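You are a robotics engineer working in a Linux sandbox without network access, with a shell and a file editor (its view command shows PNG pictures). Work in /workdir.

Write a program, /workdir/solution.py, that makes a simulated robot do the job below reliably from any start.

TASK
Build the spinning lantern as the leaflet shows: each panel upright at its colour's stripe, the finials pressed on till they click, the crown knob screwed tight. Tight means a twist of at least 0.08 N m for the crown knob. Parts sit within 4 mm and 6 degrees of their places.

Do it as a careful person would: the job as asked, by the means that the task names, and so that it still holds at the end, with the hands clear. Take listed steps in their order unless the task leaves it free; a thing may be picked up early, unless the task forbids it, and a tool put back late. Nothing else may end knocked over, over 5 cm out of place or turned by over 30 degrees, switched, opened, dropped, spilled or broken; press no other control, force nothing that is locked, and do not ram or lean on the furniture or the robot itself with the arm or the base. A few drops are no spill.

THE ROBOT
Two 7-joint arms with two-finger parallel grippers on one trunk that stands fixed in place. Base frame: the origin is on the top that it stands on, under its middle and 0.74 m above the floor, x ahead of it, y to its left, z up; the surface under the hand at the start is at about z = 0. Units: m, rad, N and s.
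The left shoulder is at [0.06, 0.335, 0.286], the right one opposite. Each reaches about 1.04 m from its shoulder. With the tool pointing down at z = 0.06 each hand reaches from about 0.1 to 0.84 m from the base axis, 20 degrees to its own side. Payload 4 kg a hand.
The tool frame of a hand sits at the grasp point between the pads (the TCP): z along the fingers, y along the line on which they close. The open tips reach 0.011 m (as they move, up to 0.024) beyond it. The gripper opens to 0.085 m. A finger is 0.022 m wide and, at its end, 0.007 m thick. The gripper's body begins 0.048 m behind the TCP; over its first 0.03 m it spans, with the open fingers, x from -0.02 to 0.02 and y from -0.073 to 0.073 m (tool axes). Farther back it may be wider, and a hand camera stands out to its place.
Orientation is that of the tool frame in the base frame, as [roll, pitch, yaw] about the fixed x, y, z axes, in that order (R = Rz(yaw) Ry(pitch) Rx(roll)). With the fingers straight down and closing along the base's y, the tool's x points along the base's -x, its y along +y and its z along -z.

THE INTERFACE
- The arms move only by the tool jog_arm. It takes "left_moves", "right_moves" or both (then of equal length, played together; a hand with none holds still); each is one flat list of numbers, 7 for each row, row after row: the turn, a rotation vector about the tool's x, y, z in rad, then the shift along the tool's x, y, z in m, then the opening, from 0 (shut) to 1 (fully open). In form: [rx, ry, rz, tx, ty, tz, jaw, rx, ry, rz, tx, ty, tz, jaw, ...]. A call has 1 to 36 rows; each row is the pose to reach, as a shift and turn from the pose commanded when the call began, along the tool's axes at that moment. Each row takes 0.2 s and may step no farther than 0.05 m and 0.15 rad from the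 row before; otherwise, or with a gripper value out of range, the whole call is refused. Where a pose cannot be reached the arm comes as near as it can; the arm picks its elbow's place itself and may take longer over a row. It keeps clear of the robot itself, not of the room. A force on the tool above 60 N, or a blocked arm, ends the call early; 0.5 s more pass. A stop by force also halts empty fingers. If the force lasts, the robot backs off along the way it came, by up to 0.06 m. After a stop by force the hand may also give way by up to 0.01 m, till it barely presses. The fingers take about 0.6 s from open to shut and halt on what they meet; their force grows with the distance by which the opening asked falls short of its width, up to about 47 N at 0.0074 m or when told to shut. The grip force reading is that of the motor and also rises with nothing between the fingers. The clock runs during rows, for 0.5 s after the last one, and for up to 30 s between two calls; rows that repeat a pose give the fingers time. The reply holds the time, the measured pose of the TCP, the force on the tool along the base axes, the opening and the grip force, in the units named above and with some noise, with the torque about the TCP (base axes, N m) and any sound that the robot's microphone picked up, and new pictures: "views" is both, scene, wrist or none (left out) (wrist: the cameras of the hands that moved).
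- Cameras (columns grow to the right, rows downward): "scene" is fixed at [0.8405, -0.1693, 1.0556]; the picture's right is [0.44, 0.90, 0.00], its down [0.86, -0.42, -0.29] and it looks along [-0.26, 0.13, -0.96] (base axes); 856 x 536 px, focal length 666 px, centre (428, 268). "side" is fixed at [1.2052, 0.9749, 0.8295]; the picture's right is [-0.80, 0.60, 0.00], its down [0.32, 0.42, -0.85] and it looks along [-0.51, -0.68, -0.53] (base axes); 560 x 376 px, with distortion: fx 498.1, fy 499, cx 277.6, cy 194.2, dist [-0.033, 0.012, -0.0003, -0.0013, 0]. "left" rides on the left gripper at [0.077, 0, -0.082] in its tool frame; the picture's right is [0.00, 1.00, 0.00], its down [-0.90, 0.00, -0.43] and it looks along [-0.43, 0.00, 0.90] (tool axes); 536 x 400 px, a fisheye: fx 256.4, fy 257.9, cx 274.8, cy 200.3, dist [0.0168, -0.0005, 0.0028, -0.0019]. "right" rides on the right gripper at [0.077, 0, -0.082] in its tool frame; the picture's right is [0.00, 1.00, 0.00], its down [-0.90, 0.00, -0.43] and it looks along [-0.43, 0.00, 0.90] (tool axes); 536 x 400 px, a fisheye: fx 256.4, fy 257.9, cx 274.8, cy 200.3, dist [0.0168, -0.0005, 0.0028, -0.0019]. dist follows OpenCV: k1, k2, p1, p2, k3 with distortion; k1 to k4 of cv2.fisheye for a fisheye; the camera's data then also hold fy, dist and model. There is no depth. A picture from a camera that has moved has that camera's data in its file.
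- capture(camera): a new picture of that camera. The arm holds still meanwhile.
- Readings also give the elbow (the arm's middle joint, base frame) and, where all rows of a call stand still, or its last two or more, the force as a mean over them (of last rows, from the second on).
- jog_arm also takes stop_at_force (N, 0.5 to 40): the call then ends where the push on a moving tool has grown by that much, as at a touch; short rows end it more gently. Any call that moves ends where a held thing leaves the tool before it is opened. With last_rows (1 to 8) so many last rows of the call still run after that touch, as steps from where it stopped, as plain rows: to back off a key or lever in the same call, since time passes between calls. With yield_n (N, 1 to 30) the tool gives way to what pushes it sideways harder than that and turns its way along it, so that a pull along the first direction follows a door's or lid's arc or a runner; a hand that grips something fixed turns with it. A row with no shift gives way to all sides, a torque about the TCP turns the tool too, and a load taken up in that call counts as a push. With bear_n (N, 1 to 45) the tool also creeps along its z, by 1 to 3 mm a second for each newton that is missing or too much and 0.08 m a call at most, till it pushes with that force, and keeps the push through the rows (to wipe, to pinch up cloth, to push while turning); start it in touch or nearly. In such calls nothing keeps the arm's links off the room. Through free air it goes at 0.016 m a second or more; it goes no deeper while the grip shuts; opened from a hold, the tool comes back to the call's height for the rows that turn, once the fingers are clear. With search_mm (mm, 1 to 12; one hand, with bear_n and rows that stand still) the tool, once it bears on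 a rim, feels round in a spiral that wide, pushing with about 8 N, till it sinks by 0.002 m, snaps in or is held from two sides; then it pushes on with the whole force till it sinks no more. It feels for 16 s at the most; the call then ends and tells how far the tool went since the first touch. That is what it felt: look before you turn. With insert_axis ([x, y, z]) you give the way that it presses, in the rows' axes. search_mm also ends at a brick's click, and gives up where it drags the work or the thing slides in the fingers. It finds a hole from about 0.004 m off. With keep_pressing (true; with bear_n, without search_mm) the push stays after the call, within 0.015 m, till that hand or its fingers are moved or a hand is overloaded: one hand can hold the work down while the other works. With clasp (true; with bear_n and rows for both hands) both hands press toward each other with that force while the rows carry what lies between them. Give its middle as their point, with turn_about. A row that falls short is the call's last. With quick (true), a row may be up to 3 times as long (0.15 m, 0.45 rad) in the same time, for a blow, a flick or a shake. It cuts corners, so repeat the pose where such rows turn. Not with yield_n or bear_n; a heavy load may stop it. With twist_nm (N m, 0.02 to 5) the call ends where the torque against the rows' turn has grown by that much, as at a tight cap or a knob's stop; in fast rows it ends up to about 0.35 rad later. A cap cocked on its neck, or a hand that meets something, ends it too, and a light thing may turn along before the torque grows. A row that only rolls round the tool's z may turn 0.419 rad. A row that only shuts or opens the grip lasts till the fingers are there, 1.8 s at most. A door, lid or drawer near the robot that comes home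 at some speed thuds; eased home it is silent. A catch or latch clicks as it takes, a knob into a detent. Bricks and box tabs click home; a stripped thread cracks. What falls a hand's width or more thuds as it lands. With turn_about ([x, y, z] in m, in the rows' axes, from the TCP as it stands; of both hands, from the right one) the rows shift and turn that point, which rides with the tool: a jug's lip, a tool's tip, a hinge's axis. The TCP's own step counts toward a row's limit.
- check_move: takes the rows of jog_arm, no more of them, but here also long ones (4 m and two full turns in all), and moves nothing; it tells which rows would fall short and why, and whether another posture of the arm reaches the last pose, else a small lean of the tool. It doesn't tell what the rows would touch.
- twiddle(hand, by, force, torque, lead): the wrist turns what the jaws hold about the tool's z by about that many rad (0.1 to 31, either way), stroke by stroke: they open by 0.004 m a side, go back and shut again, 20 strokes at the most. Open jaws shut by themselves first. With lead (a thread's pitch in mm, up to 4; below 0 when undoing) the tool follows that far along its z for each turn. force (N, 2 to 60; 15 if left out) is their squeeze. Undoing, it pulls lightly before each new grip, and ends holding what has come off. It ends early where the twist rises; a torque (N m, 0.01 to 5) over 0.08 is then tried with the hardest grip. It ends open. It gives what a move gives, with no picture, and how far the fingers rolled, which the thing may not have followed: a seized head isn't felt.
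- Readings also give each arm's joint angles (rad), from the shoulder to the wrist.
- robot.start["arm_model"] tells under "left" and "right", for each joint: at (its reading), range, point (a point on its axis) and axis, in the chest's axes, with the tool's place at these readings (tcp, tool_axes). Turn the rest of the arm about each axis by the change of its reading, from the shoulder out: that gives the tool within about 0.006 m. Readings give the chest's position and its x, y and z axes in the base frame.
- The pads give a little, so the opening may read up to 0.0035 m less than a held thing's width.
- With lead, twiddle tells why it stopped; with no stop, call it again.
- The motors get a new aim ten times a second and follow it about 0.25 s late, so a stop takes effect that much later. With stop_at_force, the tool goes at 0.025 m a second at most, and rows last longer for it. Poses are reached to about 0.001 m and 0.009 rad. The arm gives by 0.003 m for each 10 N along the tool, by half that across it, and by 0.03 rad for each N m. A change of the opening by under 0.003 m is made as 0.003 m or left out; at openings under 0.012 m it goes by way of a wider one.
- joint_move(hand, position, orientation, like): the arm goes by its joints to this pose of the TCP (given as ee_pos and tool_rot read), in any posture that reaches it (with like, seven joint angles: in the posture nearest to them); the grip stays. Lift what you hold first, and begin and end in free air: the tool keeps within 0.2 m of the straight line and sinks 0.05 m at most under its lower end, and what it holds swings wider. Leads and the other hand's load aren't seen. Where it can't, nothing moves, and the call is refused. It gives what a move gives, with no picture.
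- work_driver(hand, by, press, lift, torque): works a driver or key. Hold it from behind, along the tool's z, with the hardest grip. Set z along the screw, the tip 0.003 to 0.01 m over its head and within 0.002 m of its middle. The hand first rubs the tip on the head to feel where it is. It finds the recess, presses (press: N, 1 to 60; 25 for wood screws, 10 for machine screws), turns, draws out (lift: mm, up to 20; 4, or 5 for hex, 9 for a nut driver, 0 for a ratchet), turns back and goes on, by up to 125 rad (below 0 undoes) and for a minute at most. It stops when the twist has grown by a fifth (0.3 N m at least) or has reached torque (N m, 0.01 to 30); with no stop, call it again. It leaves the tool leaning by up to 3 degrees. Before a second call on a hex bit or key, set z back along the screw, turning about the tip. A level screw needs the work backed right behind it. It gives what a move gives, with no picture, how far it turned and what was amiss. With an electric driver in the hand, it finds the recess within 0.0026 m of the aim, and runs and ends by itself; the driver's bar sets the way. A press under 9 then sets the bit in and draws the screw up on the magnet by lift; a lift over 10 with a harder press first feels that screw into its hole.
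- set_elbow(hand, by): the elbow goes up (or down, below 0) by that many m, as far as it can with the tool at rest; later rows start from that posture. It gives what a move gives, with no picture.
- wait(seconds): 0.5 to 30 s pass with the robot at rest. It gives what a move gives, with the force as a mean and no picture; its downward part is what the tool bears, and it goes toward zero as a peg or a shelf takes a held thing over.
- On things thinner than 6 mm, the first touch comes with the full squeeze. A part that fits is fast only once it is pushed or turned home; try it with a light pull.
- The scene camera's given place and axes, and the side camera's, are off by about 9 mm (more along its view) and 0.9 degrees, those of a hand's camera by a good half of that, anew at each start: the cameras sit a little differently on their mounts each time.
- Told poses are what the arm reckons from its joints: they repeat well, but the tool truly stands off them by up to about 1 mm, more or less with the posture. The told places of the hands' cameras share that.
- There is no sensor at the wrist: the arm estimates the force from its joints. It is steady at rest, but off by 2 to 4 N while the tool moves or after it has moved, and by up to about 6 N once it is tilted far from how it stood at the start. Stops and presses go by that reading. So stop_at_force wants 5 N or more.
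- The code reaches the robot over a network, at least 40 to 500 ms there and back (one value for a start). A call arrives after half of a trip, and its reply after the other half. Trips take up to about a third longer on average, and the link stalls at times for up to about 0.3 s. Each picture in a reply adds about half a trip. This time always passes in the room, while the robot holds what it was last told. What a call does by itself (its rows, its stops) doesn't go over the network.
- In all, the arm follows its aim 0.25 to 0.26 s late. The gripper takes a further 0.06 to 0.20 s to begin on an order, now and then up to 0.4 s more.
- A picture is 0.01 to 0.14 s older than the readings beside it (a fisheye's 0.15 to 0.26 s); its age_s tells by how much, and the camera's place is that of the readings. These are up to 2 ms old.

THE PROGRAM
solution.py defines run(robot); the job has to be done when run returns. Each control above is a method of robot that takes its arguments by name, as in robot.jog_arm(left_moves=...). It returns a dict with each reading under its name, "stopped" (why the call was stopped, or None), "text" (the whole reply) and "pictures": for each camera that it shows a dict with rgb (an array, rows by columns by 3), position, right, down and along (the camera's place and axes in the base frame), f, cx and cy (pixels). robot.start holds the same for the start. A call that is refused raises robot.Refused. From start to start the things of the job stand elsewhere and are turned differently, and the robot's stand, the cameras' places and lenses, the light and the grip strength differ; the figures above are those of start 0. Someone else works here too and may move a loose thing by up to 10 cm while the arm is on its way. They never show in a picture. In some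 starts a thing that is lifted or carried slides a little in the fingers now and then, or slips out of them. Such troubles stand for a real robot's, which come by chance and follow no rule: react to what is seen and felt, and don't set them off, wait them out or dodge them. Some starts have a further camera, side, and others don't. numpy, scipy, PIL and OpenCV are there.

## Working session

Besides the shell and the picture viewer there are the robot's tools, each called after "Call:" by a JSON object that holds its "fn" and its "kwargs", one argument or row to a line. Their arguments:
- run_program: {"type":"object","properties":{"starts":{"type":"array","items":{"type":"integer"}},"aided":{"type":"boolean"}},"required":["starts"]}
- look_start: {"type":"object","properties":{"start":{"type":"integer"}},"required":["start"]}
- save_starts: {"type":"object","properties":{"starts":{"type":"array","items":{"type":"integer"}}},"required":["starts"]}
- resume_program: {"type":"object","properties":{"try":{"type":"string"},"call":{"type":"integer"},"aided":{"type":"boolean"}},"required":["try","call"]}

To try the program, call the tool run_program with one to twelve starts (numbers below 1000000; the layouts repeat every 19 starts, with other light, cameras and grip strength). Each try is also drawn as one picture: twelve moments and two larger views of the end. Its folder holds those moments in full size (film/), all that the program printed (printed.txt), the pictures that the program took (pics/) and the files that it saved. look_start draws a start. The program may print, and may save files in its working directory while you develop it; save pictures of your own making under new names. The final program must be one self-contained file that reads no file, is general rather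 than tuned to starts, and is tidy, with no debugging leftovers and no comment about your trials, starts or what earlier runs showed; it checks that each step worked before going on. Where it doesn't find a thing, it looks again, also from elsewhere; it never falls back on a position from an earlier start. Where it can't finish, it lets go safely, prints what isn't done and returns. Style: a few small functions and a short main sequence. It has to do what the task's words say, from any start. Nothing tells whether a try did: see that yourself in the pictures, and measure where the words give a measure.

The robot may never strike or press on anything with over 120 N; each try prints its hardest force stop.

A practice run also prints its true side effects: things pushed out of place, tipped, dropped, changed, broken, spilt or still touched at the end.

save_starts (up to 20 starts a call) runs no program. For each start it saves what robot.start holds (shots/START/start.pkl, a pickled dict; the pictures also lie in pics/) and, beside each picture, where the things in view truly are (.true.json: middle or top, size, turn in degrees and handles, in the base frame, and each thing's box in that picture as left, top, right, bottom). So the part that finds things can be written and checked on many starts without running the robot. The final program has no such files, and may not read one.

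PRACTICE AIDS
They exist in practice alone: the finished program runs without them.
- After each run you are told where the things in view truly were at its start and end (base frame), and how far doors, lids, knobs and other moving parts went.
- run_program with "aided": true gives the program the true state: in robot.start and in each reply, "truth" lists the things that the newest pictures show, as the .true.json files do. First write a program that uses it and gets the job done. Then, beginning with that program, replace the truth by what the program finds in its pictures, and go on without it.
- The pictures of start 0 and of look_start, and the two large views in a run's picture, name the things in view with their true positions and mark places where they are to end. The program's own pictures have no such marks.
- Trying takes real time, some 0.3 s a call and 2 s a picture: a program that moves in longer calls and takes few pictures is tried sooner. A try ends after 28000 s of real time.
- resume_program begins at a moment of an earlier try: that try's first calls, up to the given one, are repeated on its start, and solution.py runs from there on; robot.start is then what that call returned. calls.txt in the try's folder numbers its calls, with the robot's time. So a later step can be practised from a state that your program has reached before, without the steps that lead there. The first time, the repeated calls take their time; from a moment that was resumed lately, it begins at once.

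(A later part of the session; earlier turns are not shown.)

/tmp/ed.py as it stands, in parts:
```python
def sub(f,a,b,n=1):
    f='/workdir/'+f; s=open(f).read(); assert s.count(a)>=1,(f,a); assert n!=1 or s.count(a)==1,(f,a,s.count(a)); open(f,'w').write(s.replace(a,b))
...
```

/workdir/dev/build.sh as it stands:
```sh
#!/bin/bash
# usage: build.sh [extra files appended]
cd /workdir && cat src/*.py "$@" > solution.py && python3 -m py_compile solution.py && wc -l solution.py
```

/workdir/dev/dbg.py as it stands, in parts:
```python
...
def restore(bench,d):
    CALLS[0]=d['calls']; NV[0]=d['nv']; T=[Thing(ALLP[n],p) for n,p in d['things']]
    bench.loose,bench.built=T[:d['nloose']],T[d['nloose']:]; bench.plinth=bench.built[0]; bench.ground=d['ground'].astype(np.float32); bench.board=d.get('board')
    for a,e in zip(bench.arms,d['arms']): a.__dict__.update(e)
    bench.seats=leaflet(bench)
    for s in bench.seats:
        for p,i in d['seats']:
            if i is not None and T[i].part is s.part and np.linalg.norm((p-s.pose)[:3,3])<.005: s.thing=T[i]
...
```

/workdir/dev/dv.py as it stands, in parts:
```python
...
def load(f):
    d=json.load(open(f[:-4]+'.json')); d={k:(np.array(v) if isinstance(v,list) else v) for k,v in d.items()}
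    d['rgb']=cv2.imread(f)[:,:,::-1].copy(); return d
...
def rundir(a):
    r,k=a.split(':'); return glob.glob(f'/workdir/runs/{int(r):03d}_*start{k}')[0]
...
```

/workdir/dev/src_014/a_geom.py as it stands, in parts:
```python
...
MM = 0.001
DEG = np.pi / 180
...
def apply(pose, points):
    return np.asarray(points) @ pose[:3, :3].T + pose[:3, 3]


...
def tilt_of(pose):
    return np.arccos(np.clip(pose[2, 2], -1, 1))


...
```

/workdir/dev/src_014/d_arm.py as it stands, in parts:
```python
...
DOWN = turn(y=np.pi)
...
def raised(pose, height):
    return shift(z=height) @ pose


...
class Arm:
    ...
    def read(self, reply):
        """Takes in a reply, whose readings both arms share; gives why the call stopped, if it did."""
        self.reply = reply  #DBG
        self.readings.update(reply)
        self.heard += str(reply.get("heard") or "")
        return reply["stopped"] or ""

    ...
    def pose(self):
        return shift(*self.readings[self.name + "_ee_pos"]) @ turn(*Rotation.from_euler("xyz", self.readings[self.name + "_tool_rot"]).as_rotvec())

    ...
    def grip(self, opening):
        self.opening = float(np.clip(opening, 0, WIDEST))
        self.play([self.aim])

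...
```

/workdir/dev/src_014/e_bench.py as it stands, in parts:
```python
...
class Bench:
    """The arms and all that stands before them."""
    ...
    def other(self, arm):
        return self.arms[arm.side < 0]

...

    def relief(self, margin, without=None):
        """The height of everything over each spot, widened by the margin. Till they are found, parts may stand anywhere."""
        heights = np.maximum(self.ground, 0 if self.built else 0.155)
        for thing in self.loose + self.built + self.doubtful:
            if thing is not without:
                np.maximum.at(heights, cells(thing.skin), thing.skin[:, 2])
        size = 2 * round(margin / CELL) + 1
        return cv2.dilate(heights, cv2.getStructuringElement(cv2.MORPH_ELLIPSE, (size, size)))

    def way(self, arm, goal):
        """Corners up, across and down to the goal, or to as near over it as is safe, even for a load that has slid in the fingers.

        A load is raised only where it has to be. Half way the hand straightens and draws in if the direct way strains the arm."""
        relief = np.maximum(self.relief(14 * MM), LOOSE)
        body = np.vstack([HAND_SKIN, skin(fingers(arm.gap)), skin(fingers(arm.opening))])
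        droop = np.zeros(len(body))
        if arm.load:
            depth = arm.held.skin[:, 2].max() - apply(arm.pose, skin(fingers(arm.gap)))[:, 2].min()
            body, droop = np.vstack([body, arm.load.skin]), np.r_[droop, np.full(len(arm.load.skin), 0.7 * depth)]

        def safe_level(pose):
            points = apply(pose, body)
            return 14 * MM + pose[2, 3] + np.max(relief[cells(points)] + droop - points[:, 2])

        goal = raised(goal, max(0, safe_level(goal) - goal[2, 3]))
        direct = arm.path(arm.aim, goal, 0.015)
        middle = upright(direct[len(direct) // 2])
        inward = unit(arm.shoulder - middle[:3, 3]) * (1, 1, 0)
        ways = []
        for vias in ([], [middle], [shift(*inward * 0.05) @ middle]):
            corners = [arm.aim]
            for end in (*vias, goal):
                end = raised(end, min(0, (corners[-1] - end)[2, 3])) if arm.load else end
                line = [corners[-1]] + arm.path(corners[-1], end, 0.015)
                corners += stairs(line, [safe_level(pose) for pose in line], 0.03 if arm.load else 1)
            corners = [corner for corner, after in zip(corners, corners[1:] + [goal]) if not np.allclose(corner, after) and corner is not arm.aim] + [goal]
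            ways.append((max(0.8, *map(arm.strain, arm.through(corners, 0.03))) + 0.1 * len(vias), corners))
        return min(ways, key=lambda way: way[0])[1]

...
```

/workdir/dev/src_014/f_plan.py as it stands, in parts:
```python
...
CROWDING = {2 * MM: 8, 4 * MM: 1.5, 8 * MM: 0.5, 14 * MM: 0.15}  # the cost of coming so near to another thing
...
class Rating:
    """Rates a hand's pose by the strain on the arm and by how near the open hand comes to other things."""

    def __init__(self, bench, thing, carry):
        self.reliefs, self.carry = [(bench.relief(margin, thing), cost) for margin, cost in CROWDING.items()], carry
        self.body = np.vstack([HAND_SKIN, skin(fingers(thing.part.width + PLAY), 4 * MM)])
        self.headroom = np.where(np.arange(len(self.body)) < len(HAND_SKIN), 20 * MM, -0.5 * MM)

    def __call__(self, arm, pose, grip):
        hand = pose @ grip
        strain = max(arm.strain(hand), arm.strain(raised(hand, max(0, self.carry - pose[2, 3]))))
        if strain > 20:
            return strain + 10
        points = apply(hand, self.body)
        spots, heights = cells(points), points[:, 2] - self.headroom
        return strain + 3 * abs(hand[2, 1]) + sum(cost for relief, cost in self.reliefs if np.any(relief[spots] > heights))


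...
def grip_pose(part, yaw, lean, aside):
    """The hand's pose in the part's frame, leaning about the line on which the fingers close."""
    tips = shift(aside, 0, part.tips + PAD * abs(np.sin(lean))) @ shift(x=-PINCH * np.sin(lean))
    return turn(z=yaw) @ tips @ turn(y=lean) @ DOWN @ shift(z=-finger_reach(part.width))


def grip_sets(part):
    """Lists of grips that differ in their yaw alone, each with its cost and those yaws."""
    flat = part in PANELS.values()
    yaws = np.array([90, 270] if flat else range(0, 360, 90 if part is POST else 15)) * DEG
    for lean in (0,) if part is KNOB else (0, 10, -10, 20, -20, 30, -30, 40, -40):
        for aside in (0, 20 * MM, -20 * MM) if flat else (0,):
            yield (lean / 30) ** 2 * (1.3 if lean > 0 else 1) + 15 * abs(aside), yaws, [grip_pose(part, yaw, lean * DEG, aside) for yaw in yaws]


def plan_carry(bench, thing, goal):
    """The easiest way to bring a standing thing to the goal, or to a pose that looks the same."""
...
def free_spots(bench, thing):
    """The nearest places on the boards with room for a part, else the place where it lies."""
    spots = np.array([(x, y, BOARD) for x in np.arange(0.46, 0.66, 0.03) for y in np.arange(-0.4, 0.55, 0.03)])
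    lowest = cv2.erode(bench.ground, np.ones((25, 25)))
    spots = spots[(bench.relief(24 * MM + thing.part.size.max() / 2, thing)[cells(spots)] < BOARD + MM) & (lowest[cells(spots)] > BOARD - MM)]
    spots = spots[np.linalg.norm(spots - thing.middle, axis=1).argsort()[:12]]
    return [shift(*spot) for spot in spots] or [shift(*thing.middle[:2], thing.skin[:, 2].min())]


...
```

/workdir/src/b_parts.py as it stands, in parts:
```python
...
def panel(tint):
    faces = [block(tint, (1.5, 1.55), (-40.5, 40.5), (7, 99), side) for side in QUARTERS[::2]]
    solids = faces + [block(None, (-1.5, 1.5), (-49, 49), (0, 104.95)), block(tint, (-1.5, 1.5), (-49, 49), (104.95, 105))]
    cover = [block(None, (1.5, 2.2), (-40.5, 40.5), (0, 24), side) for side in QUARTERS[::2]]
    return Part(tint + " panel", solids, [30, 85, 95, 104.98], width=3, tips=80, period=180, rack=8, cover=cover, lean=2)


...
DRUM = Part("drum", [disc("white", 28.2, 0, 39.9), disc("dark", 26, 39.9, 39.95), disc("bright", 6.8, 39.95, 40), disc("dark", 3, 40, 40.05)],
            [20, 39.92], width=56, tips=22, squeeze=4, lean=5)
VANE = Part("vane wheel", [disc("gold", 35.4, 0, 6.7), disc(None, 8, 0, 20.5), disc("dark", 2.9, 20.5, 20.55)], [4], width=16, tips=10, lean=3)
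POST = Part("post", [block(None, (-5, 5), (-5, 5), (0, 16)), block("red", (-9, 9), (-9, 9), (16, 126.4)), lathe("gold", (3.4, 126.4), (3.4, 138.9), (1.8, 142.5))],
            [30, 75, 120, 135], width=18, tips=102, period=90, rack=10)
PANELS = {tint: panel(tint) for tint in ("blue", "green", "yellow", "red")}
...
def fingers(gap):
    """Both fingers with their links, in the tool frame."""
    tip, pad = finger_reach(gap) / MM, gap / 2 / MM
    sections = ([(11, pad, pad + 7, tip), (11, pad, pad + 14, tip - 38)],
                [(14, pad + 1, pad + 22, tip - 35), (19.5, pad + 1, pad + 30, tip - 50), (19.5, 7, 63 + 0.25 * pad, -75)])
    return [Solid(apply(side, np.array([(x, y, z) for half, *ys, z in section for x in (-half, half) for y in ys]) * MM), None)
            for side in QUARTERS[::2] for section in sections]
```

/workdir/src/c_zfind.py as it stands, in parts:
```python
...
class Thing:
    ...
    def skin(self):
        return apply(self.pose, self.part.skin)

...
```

```bash
cd /workdir; grep -E "STEP|PICK|wait|vane|height|play1 |change" runs/015_start33/log.txt | cut -c1-200
```

```text
STEP 9 blue panel call 223 cpu 1 wall 552
PICK blue panel right cost 0.86 grip [0.0 25.0 90.4 | -127.3 127.3 0.0] at [510.9 -315.9 8.0 | 0.2 -2.0 -1.2] goal [491.6 21.3 25.7 | -0.0 0.0 172.9]
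    r #229 play1  t 435.3 p [ 0.5083 -0.2913  0.0985] err [0.4 -0.0 -0.2 | -0.1 0.1 -0.2] gap 0.0029 26.8 F [-1.  -0.4 -1.4] q6 0.7 q7 -1.4 ey -0.25 sw 0.23 tw -1.7  
    r #235 play1  t 451.0 p [ 0.484  -0.0378  0.2846] err [0.1 -0.1 -0.3 | 0.1 0.0 0.1] gap 0.0029 26.2 F [-0.3  0.1 -0.6] q6 1.4 q7 0.7 ey -0.25 sw -0.22 tw 0.8  
   in hand change [0.8 0.8 0.7 | -1.2 0.5 0.1] first 0.86
    r #240 play36 {'stop_at_force': 8} t 468.4 p [ 0.4883 -0.0033  0.1167] err [0.2 0.8 0.0 | -0.1 0.3 0.0] gap 0.0029 27.2 F [ 1.6 -0.9 -1.7] q6 1.0 q7 0.6 ey -0.20 sw -0.24 tw 0.8 TOUCH row 36 {'sto
   height -0.5 lateral [0.8481 0.0882]
  fit closed vane wheel v69 sup 0.75/173 d [-1.0 -0.4 0.3 | 0.1 -0.1 -0.0] at [545.0 14.9 111.0 | 0.0 -0.1 -7.2]
  fit closed vane wheel v70 sup 0.87/88 d [-0.1 -0.1 0.0 | 0.2 0.6 -0.0] at [545.9 15.1 110.8 | 0.3 0.6 -7.2]
    r #243 wait t 470.1 p [ 0.488  -0.0029  0.1167] err [0.6 0.5 0.0 | -0.2 0.2 0.0] gap 0.0029 26.3 F [ 1.9 -1.3 -1.2] q6 1.0 q7 0.6 ey -0.20 sw -0.23 tw 0.8  
    r #244 play1  t 471.7 p [ 0.4876 -0.0027  0.1166] err [0.7 0.1 0.2 | -0.2 0.2 0.0] gap 0.014 0.0 F [ 0.3  0.  -0.9] q6 1.0 q7 0.6 ey -0.20 sw -0.23 tw 0.8  
    r #245 wait t 472.8 p [ 0.4876 -0.0027  0.1168] err [0.7 0.1 -0.0 | -0.2 0.2 0.0] gap 0.014 0.0 F [ 0.5  0.1 -0.9] q6 1.0 q7 0.6 ey -0.20 sw -0.23 tw 0.8  
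  fit open vane wheel v71 sup 0.75/164 d [-0.9 -0.6 0.2 | 0.1 -0.1 -0.0] at [545.1 14.7 110.9 | 0.1 -0.0 -7.2]
  fit open vane wheel v72 sup 0.88/88 d [-0.3 -0.3 0.0 | 0.2 0.7 0.0] at [545.7 14.9 110.7 | 0.2 0.7 -7.2]
    r #248 play1  t 474.3 p [ 0.4876 -0.0027  0.1167] err [0.7 0.1 0.1 | -0.2 0.2 0.0] gap 0.014 0.1 F [ 0.5  0.  -0.9] q6 1.0 q7 0.6 ey -0.20 sw -0.23 tw 0.8  
  fit after vane wheel v73 sup 0.63/142 d [-0.9 -0.8 0.0 | 0.0 -0.2 -0.0] at [545.0 14.5 110.7 | -0.0 -0.2 -7.2]
  fit after vane wheel v74 sup 0.85/87 d [-0.1 -0.2 0.0 | 0.3 0.4 -0.0] at [545.9 15.0 110.7 | 0.3 0.4 -7.2]
STEP 10 green panel call 253 cpu 5 wall 654
PICK green panel right cost 2.96 grip [-0.0 -0.0 90.4 | -127.3 127.3 0.0] at [568.7 -317.4 8.0 | 0.0 -1.8 -1.3] goal [552.6 69.1 26.2 | -0.0 -0.0 82.8]
    r #260 play1  t 490.9 p [ 0.5661 -0.3176  0.0983] err [-0.0 -0.5 0.1 | -0.1 0.0 -0.0] gap 0.0029 26.7 F [-0.6  0.6 -0.1] q6 0.9 q7 -1.3 ey -0.26 sw 0.24 tw -1.6  
   in hand change [0.1 0.1 0.9 | 0.1 -0.1 0.0] first 0.70
    r #269 play1 {'stop_at_force': 8} t 517.4 p [0.5525 0.0703 0.1163] err [0.3 -0.7 -5.9 | 0.0 0.2 0.2] gap 0.0029 26.7 F [-2.8 -2.4  7.8] q6 1.2 q7 -0.8 ey -0.11 sw 0.03 tw -0.8  
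   height -1.1 lateral [0.4096 0.6296]
  fit closed vane wheel v80 sup 0.87/120 d [0.4 -0.9 0.1 | 0.1 0.0 -0.1] at [546.0 14.4 111.1 | 0.1 0.1 -7.3]
  fit closed vane wheel v81 sup 0.78/18 d [-0.3 0.2 -0.0 | -0.1 -0.0 0.0] at [545.4 15.6 110.9 | -0.1 0.0 -7.2]
    r #272 wait t 519.2 p [0.5525 0.0703 0.1162] err [0.3 -0.7 0.1 | 0.0 0.2 0.2] gap 0.0029 26.7 F [-2.2 -2.5  8.6] q6 1.2 q7 -0.8 ey -0.11 sw 0.03 tw -0.8  
    r #273 play1  t 521.2 p [0.5525 0.07   0.1162] err [0.4 -0.4 0.1 | 0.0 0.1 0.2] gap 0.014 0.1 F [ 0.2 -1.2 -0.9] q6 1.2 q7 -0.8 ey -0.11 sw 0.03 tw -0.8  
    r #274 wait t 522.3 p [0.5525 0.07   0.1163] err [0.4 -0.4 0.0 | 0.0 0.1 0.2] gap 0.014 0.0 F [ 0.1 -1.  -0.9] q6 1.2 q7 -0.8 ey -0.11 sw 0.03 tw -0.8  
  fit open vane wheel v82 sup 0.84/111 d [0.7 -1.2 0.1 | -0.0 -0.0 -0.1] at [546.2 14.1 111.1 | -0.1 -0.0 -7.3]
  fit open vane wheel v83 sup 0.75/18 d [-0.1 -0.1 0.0 | 0.0 0.0 0.0] at [545.6 15.3 111.0 | -0.0 0.0 -7.2]
    r #277 play1  t 523.8 p [0.5525 0.07   0.1163] err [0.4 -0.4 0.0 | 0.0 0.1 0.2] gap 0.014 0.0 F [ 0.1 -1.1 -1. ] q6 1.2 q7 -0.8 ey -0.11 sw 0.03 tw -0.8  
  fit after vane wheel v84 sup 0.66/135 d [0.6 -0.6 -0.0 | 0.3 -0.4 0.0] at [546.2 14.8 110.9 | 0.2 -0.4 -7.2]
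  fit after vane wheel v85 sup 0.61/44 d [0.1 1.4 -0.0 | -0.6 0.2 0.0] at [546.0 16.8 110.9 | -0.6 0.2 -7.2]
```

```bash
cd /workdir; cat > /tmp/e.py <<'E'
exec(open('/tmp/ed.py').read())
sub('src/b_parts.py','width=3, tips=80,','width=3, tips=61,')
sub('src/e_bench.py','def relief(self, margin, without=None):','def relief(self, margin, without=()):')
sub('src/e_bench.py','if thing is not without:','if thing not in without:')
sub('src/e_bench.py','max(0.8, *map','max(0.3, *map')
sub('src/f_plan.py','''        self.reliefs, self.carry = [(bench.relief(margin, thing), cost) for margin, cost in CROWDING.items()], carry
''','''        passed = [thing] + [other for other in bench.built if other.part in (DRUM, VANE) and thing.part in PANELS.values()]
        self.reliefs, self.carry = [(bench.relief(margin, passed), cost) for margin, cost in CROWDING.items()], carry
''')
sub('src/f_plan.py','''near the open hand comes to other things."""''','''near the open hand comes to other things.

    Behind a panel there is just room for a finger, so the drum and its wheel don't count there."""''')
sub('src/f_plan.py','thing.part.size.max() / 2, thing)','thing.part.size.max() / 2, [thing])')
sub('src/f_plan.py','''        for aside in (0, 20 * MM, -20 * MM) if flat else (0,):
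            yield (lean / 30) ** 2 * (1.3 if lean > 0 else 1) + 15 * abs(aside), yaws, [grip_pose(part, yaw, lean * DEG, aside) for yaw in yaws]
''','''        for aside, higher in product((20 * MM, -20 * MM), (0, 7 * MM, 19 * MM)) if flat else [(0, 0)]:
            cost = (lean / 30) ** 2 * (1.3 if lean > 0 else 1) + 60 * higher
            yield cost, yaws, [raised(grip_pose(part, yaw, lean * DEG, aside), higher) for yaw in yaws]
''')
sub('src/f_plan.py','''each with its cost and those yaws."""''','''each with its cost and those yaws. A deep grip is the safer one."""''')
E
python3 /tmp/e.py; cat > /tmp/p2.py <<'E'
exec(open('/workdir/dev/ld.py').read()); exec(open('/workdir/dev/dbg.py').read()); log=print
class R: pass
def mk(run,step):
    r=R(); r.start=pickle.load(open('/workdir/shots/0/start.pkl','rb')); b=Bench(r)
    restore(b,pickle.loads(zlib.decompress(open(rundir(run)+'/state%02d.pkz'%step,'rb').read()))); return b
if __name__=='__main__':
  for run in ['14:%d'%k for k in (19,21,26,29,31,33,34,35,37,44)]+['12:%d'%k for k in (20,24,25,27,28,30,32)]:
    o=[];t0=time.time()
    for step in (9,10,11,12):
        try: b=mk(run,step)
        except FileNotFoundError: continue
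        seat=b.seats[step]; t=[t for t in b.loose if t.part is seat.part][0]; p=plan_carry(b,t,b.plinth.pose@seat.pose)
        o.append('%s c%.2f d%.0f l%.0f'%(p.arm.name[0],p.cost,105-1e3*apply(p.grip,skin(fingers(.003)))[:,2].min(),tilt_of(p.grip@DOWN)/DEG))
    print(run,' | '.join(o),'%.1fs'%(time.time()-t0))
E
python3 /tmp/p2.py
```

```text
14:19 r c0.44 d44 l10 | r c0.85 d44 l10 | r c0.90 d44 l10 | r c0.50 d44 l10 0.2s
14:21 r c0.48 d44 l10 | r c1.16 d37 l10 | r c6.67 d37 l30 | r c0.88 d37 l0 0.3s
14:26 r c0.62 d44 l10 | r c1.30 d44 l10 | r c0.65 d44 l10 | r c0.42 d44 l10 0.3s
14:29 r c1.63 d37 l20 | r c2.47 d44 l20 | r c0.54 d44 l10 | r c0.60 d44 l10 0.3s
14:31 r c0.70 d44 l10 | r c0.62 d44 l10 | r c1.49 d37 l20 | r c1.55 d37 l20 0.3s
14:33 r c0.43 d44 l10 | r c0.73 d44 l10 | r c0.75 d44 l10 | r c0.52 d44 l10 0.2s
14:34 r c1.19 d44 l10 | r c0.47 d44 l10 | r c0.53 d44 l10 | r c0.81 d44 l10 0.2s
14:35 r c0.42 d44 l10 | r c0.46 d44 l10 | r c0.55 d44 l10 | r c0.54 d44 l10 0.2s
14:37 r c0.40 d44 l10 | r c0.41 d44 l10 | r c0.58 d44 l10 | r c0.54 d44 l10 0.2s
14:44 r c1.56 d37 l20 | r c0.56 d44 l10 | r c0.64 d44 l10 | r c1.52 d37 l20 0.3s
12:20 r c1.22 d37 l10 | l c4.36 d25 l20 | r c1.01 d37 l0 | r c0.51 d44 l10 0.4s
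12:24 r c0.68 d44 l10 | r c0.73 d44 l10 | r c1.60 d37 l20 | r c1.55 d37 l20 0.3s
12:25 r c1.56 d37 l20 | r c0.69 d44 l10 | r c0.66 d44 l10 | r c1.54 d37 l20 0.3s
12:27 r c1.25 d44 l10 | r c1.48 d37 l20 | r c0.64 d44 l10 | r c0.56 d44 l10 0.3s
12:28 r c0.67 d44 l10 | r c0.79 d44 l10 | r c0.44 d44 l10 | r c0.42 d44 l10 0.2s
12:30 r c0.40 d44 l10 | r c0.42 d44 l10 | r c0.61 d44 l10 | r c0.56 d44 l10 0.2s
12:32 r c1.85 d37 l20 | r c0.64 d44 l10 | r c1.04 d37 l0 | r c3.51 d25 l30 0.4s
```

```bash
cd /workdir; cat > /tmp/p3.py <<'E'
__name__='x'; exec(open('/tmp/p2.py').read())
for run in ['14:%d'%k for k in (19,21,26,29,31,33,34,35,37,44)]+['12:%d'%k for k in (20,24,25,27,28,30,32)]:
    o=[]
    for step in (3,5,6,7,8):
        b=mk(run,step); seat=b.seats[step]; s=''
        for tips in ((22,8) if step==3 else (102,86)):
            seat.part.tips=tips*MM
            p=min((plan_carry(b,t,b.plinth.pose@seat.pose) for t in b.loose if t.part is seat.part),key=lambda p:p.cost)
            s+=' %s%.2f/%.0f'%(p.arm.name[0],p.cost,tilt_of(p.grip@DOWN)/DEG)
        o.append(s)
    print(run,' |'.join(o))
E
python3 /tmp/p3.py; grep -h "^PICK yellow" runs/014_start21/log.txt
```

```text
14:19  r0.04/0 r0.03/0 | l0.66/20 l0.62/20 | l0.29/10 l0.23/10 | l0.14/0 l0.09/0 | l0.04/0 l0.04/0
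14:21  r0.17/10 r0.17/10 | l1.03/20 l1.04/20 | l0.30/10 l0.24/10 | l0.28/10 l0.22/10 | l0.05/0 l0.05/0
14:26  r0.02/0 r0.01/0 | l0.16/10 l0.18/0 | l0.14/0 l0.09/0 | l0.02/0 l0.02/0 | l0.16/10 l0.16/10
14:29  r0.18/10 r0.19/10 | l0.18/10 l0.18/10 | l0.02/0 l0.02/0 | l0.04/0 l0.04/0 | l0.03/0 l0.03/0
14:31  r0.43/10 r0.39/10 | l0.21/10 l0.18/10 | l0.09/0 l0.04/0 | l0.03/0 l0.03/0 | l0.18/10 l0.18/10
14:33  r0.01/0 r0.01/0 | l0.36/10 l0.31/10 | l0.17/10 l0.18/10 | l0.03/0 l0.03/0 | l0.04/0 l0.04/0
14:34  r0.04/0 r0.01/0 | l0.42/10 l0.37/10 | l0.20/10 l0.17/10 | l0.04/0 l0.04/0 | l0.04/0 l0.04/0
14:35  r0.03/0 r0.03/0 | l0.24/10 l0.19/10 | l0.04/0 l0.04/0 | l0.05/0 l0.05/0 | l0.20/10 l0.20/10
14:37  r0.19/0 r0.16/0 | l0.19/10 l0.19/10 | l0.04/0 l0.04/0 | l0.05/0 l0.04/0 | l0.07/0 l0.04/0
14:44  r0.17/10 r0.17/10 | l0.19/10 l0.18/10 | l0.10/0 l0.04/0 | l0.04/0 l0.04/0 | l0.17/10 l0.17/10
12:20  r0.18/10 r0.20/10 | l0.17/10 l0.17/10 | l0.02/0 l0.02/0 | l0.03/0 l0.03/0 | l0.02/0 l0.02/0
12:24  r0.18/10 r0.18/10 | l0.67/20 l0.77/20 | l0.44/10 l0.38/10 | l0.16/0 l0.11/0 | l0.02/0 l0.02/0
12:25  r0.17/10 r0.17/10 | l0.18/10 l0.17/10 | l0.10/0 l0.04/0 | l0.03/0 l0.03/0 | l0.02/0 l0.02/0
12:27  l0.36/10 l0.36/10 | l0.04/0 l0.02/0 | l0.02/0 l0.02/0 | l0.03/0 l0.03/0 | l0.19/10 l0.19/10
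12:28  r0.14/0 r0.12/0 | l0.12/0 l0.07/0 | l0.02/0 l0.02/0 | l0.03/0 l0.03/0 | l0.18/10 l0.19/10
12:30  r0.01/0 r0.01/0 | l0.29/10 l0.23/10 | l0.03/0 l0.03/0 | l0.03/0 l0.03/0 | l0.04/0 l0.04/0
12:32  r0.25/10 r0.23/10 | l0.16/10 l0.16/10 | l0.15/10 l0.13/0 | l0.01/0 l0.01/0 | l0.01/0 l0.01/0
PICK yellow panel right cost 5.42 grip [0.0 10.6 105.8 | 104.1 104.1 -37.9] at [594.5 -326.1 8.0 | 0.0 -1.8 -0.1] goal [658.1 29.2 25.6 | 0.0 0.0 -162.3]
```

```bash
cd /workdir; sed -i 's/width=18, tips=102,/width=18, tips=86,/; s/width=56, tips=22,/width=56, tips=8,/' src/b_parts.py; cat dev/mock.py | head -60; timeout 500 python3 dev/mock.py 14:33 3 8 2>&1 | tail -15 | cut -c1-200; dev/build.sh dev/dbg.py; rm -rf dev/src_016; cp -r src dev/src_016
```

```text
# kinematic mock for catching Python errors and timing the planners: mock.py rundir step [nsteps]
import os,sys,pickle,time
os.makedirs('/tmp/mock',exist_ok=True); os.system('rm -f /tmp/mock/*')
exec(open('/workdir/dev/ld.py').read())
d=rundir(sys.argv[1]); step=int(sys.argv[2]); n=int(sys.argv[3]) if len(sys.argv)>3 else 99
os.chdir('/tmp/mock'); exec(open('/workdir/dev/dbg.py').read())
class Mock:
    class Refused(Exception): pass
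    def __init__(s):
        s.start=pickle.load(open('/workdir/shots/0/start.pkl','rb')); s.r={k:v for k,v in s.start.items()}; s.r['stopped']=None; s.r['text']=''; s.t=0
    def arm(s,h): return next(a for a in B.arms if a.name==h)
    def put(s,h,p):
        s.r[h+'_ee_pos']=p[:3,3].copy(); s.r[h+'_tool_rot']=Rotation.from_matrix(p[:3,:3]).as_euler('xyz')
    def jog_arm(s,**k):
        h='left' if 'left_moves' in k else 'right'; rows=np.array(k[h+'_moves']).reshape(-1,7); a=s.arm(h)
        assert len(rows)<=36
        P=[np.eye(4)]+[from_six(r[[3,4,5,0,1,2]]) for r in rows]
        for p,q in zip(P,P[1:]):
            e=to_six(inv(p)@q); assert np.linalg.norm(e[:3])<=.0501 and np.linalg.norm(e[3:])<=.1501,e
        p=a.aim@P[-1]; s.r['stopped']=None; s.r['heard']=None
        if 'stop_at_force' in k and a.load: p=raised(p,.007); s.r['stopped']='touch'
        if k.get('stop_at_force',0)>10: s.r['heard']='snap'; p=a.aim; s.r['stopped']='touch'
        s.put(h,p); s.r['time']+=.2*len(rows)+.7
        w=W[0]; op=rows[-1,6]*WIDEST
        s.r[h+'_finger_gap']=max(op,w); s.r[h+'_gripper_force']=30 if op<w else 0
        return dict(s.r)
    def capture(s,camera): return dict(pictures=s.r['pictures'],stopped=None,text='')
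    def twiddle(s,hand,**k):
        s.put(hand,raised(s.arm(hand).aim,-.0057)); return dict(s.r,stopped='torque',**{'fingers rolled':30})
    def set_elbow(s,**k): return dict(s.r,stopped=None)
W=[0]
R=Mock(); B=Bench(Counted(R)); st0=pickle.loads(zlib.decompress(open(d+'/state%02d.pkz'%step,'rb').read()))
for a in st0['arms']: a['bound']=a.get('bound',-0.5)
restore(B,st0)
for a in B.arms: R.put(a.name,a.aim); a.readings.update(R.r)
_fit=fit
def fit(views,solids,start,*a,**k):
    f=_fit(views,solids,start,*a,**k); return Fit(start,.9,200)
_pick=pick
def pick(b,part,goal):
    W[0]=part.width; return _pick(b,part,goal)
_pw=plan_watch
def plan_watch(w,hands,t):
    p=_pw(w,hands,t); print('   watch',w.name,(p[:3,3]*1e3).round(),'strain %.2f room %.0f along %.2f'%(w.strain(p),1e3*min(apart(p,h) for h in hands),abs(unit(p[:2,3]-t[:2])@hands[-1][:2,1])),'wrist y %.2f'%apply(p,(0,0,-WRIST))[1]); return p
def keep(H,v): v.n=0
def note_fit(*a): pass
for seat in [s for s in B.seats if s.thing is None][:n]:
    t0=time.process_time(); t1=R.r['time']; mount(B,seat); print(seat.part.name,'cpu %.1f sim %.0f'%(time.process_time()-t0,R.r['time']-t1))
B.park()
drum cpu 1.4 sim 32
   watch left [462. 185. 277.] strain 0.01 room 74 along 0.98 wrist y 0.23
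vane wheel cpu 1.3 sim 23
   watch right [ 557. -269.  191.] strain 0.00 room 93 along 1.00 wrist y -0.34
post cpu 2.4 sim 33
   watch right [ 571. -160.  191.] strain 0.00 room 93 along 1.00 wrist y -0.23
post cpu 2.4 sim 26
   watch right [ 448. -255.  191.] strain 0.00 room 92 along 1.00 wrist y -0.32
post cpu 2.5 sim 26
   watch right [ 461. -146.  191.] strain 0.00 room 92 along 1.00 wrist y -0.21
post cpu 2.8 sim 25
   watch left [580. 248. 225.] strain 0.02 room 83 along 0.24 wrist y 0.38
blue panel cpu 3.5 sim 37
   watch left [464. 258. 223.] strain 0.01 room 81 along 0.84 wrist y 0.38
green panel cpu 3.9 sim 34
1459 solution.py
```

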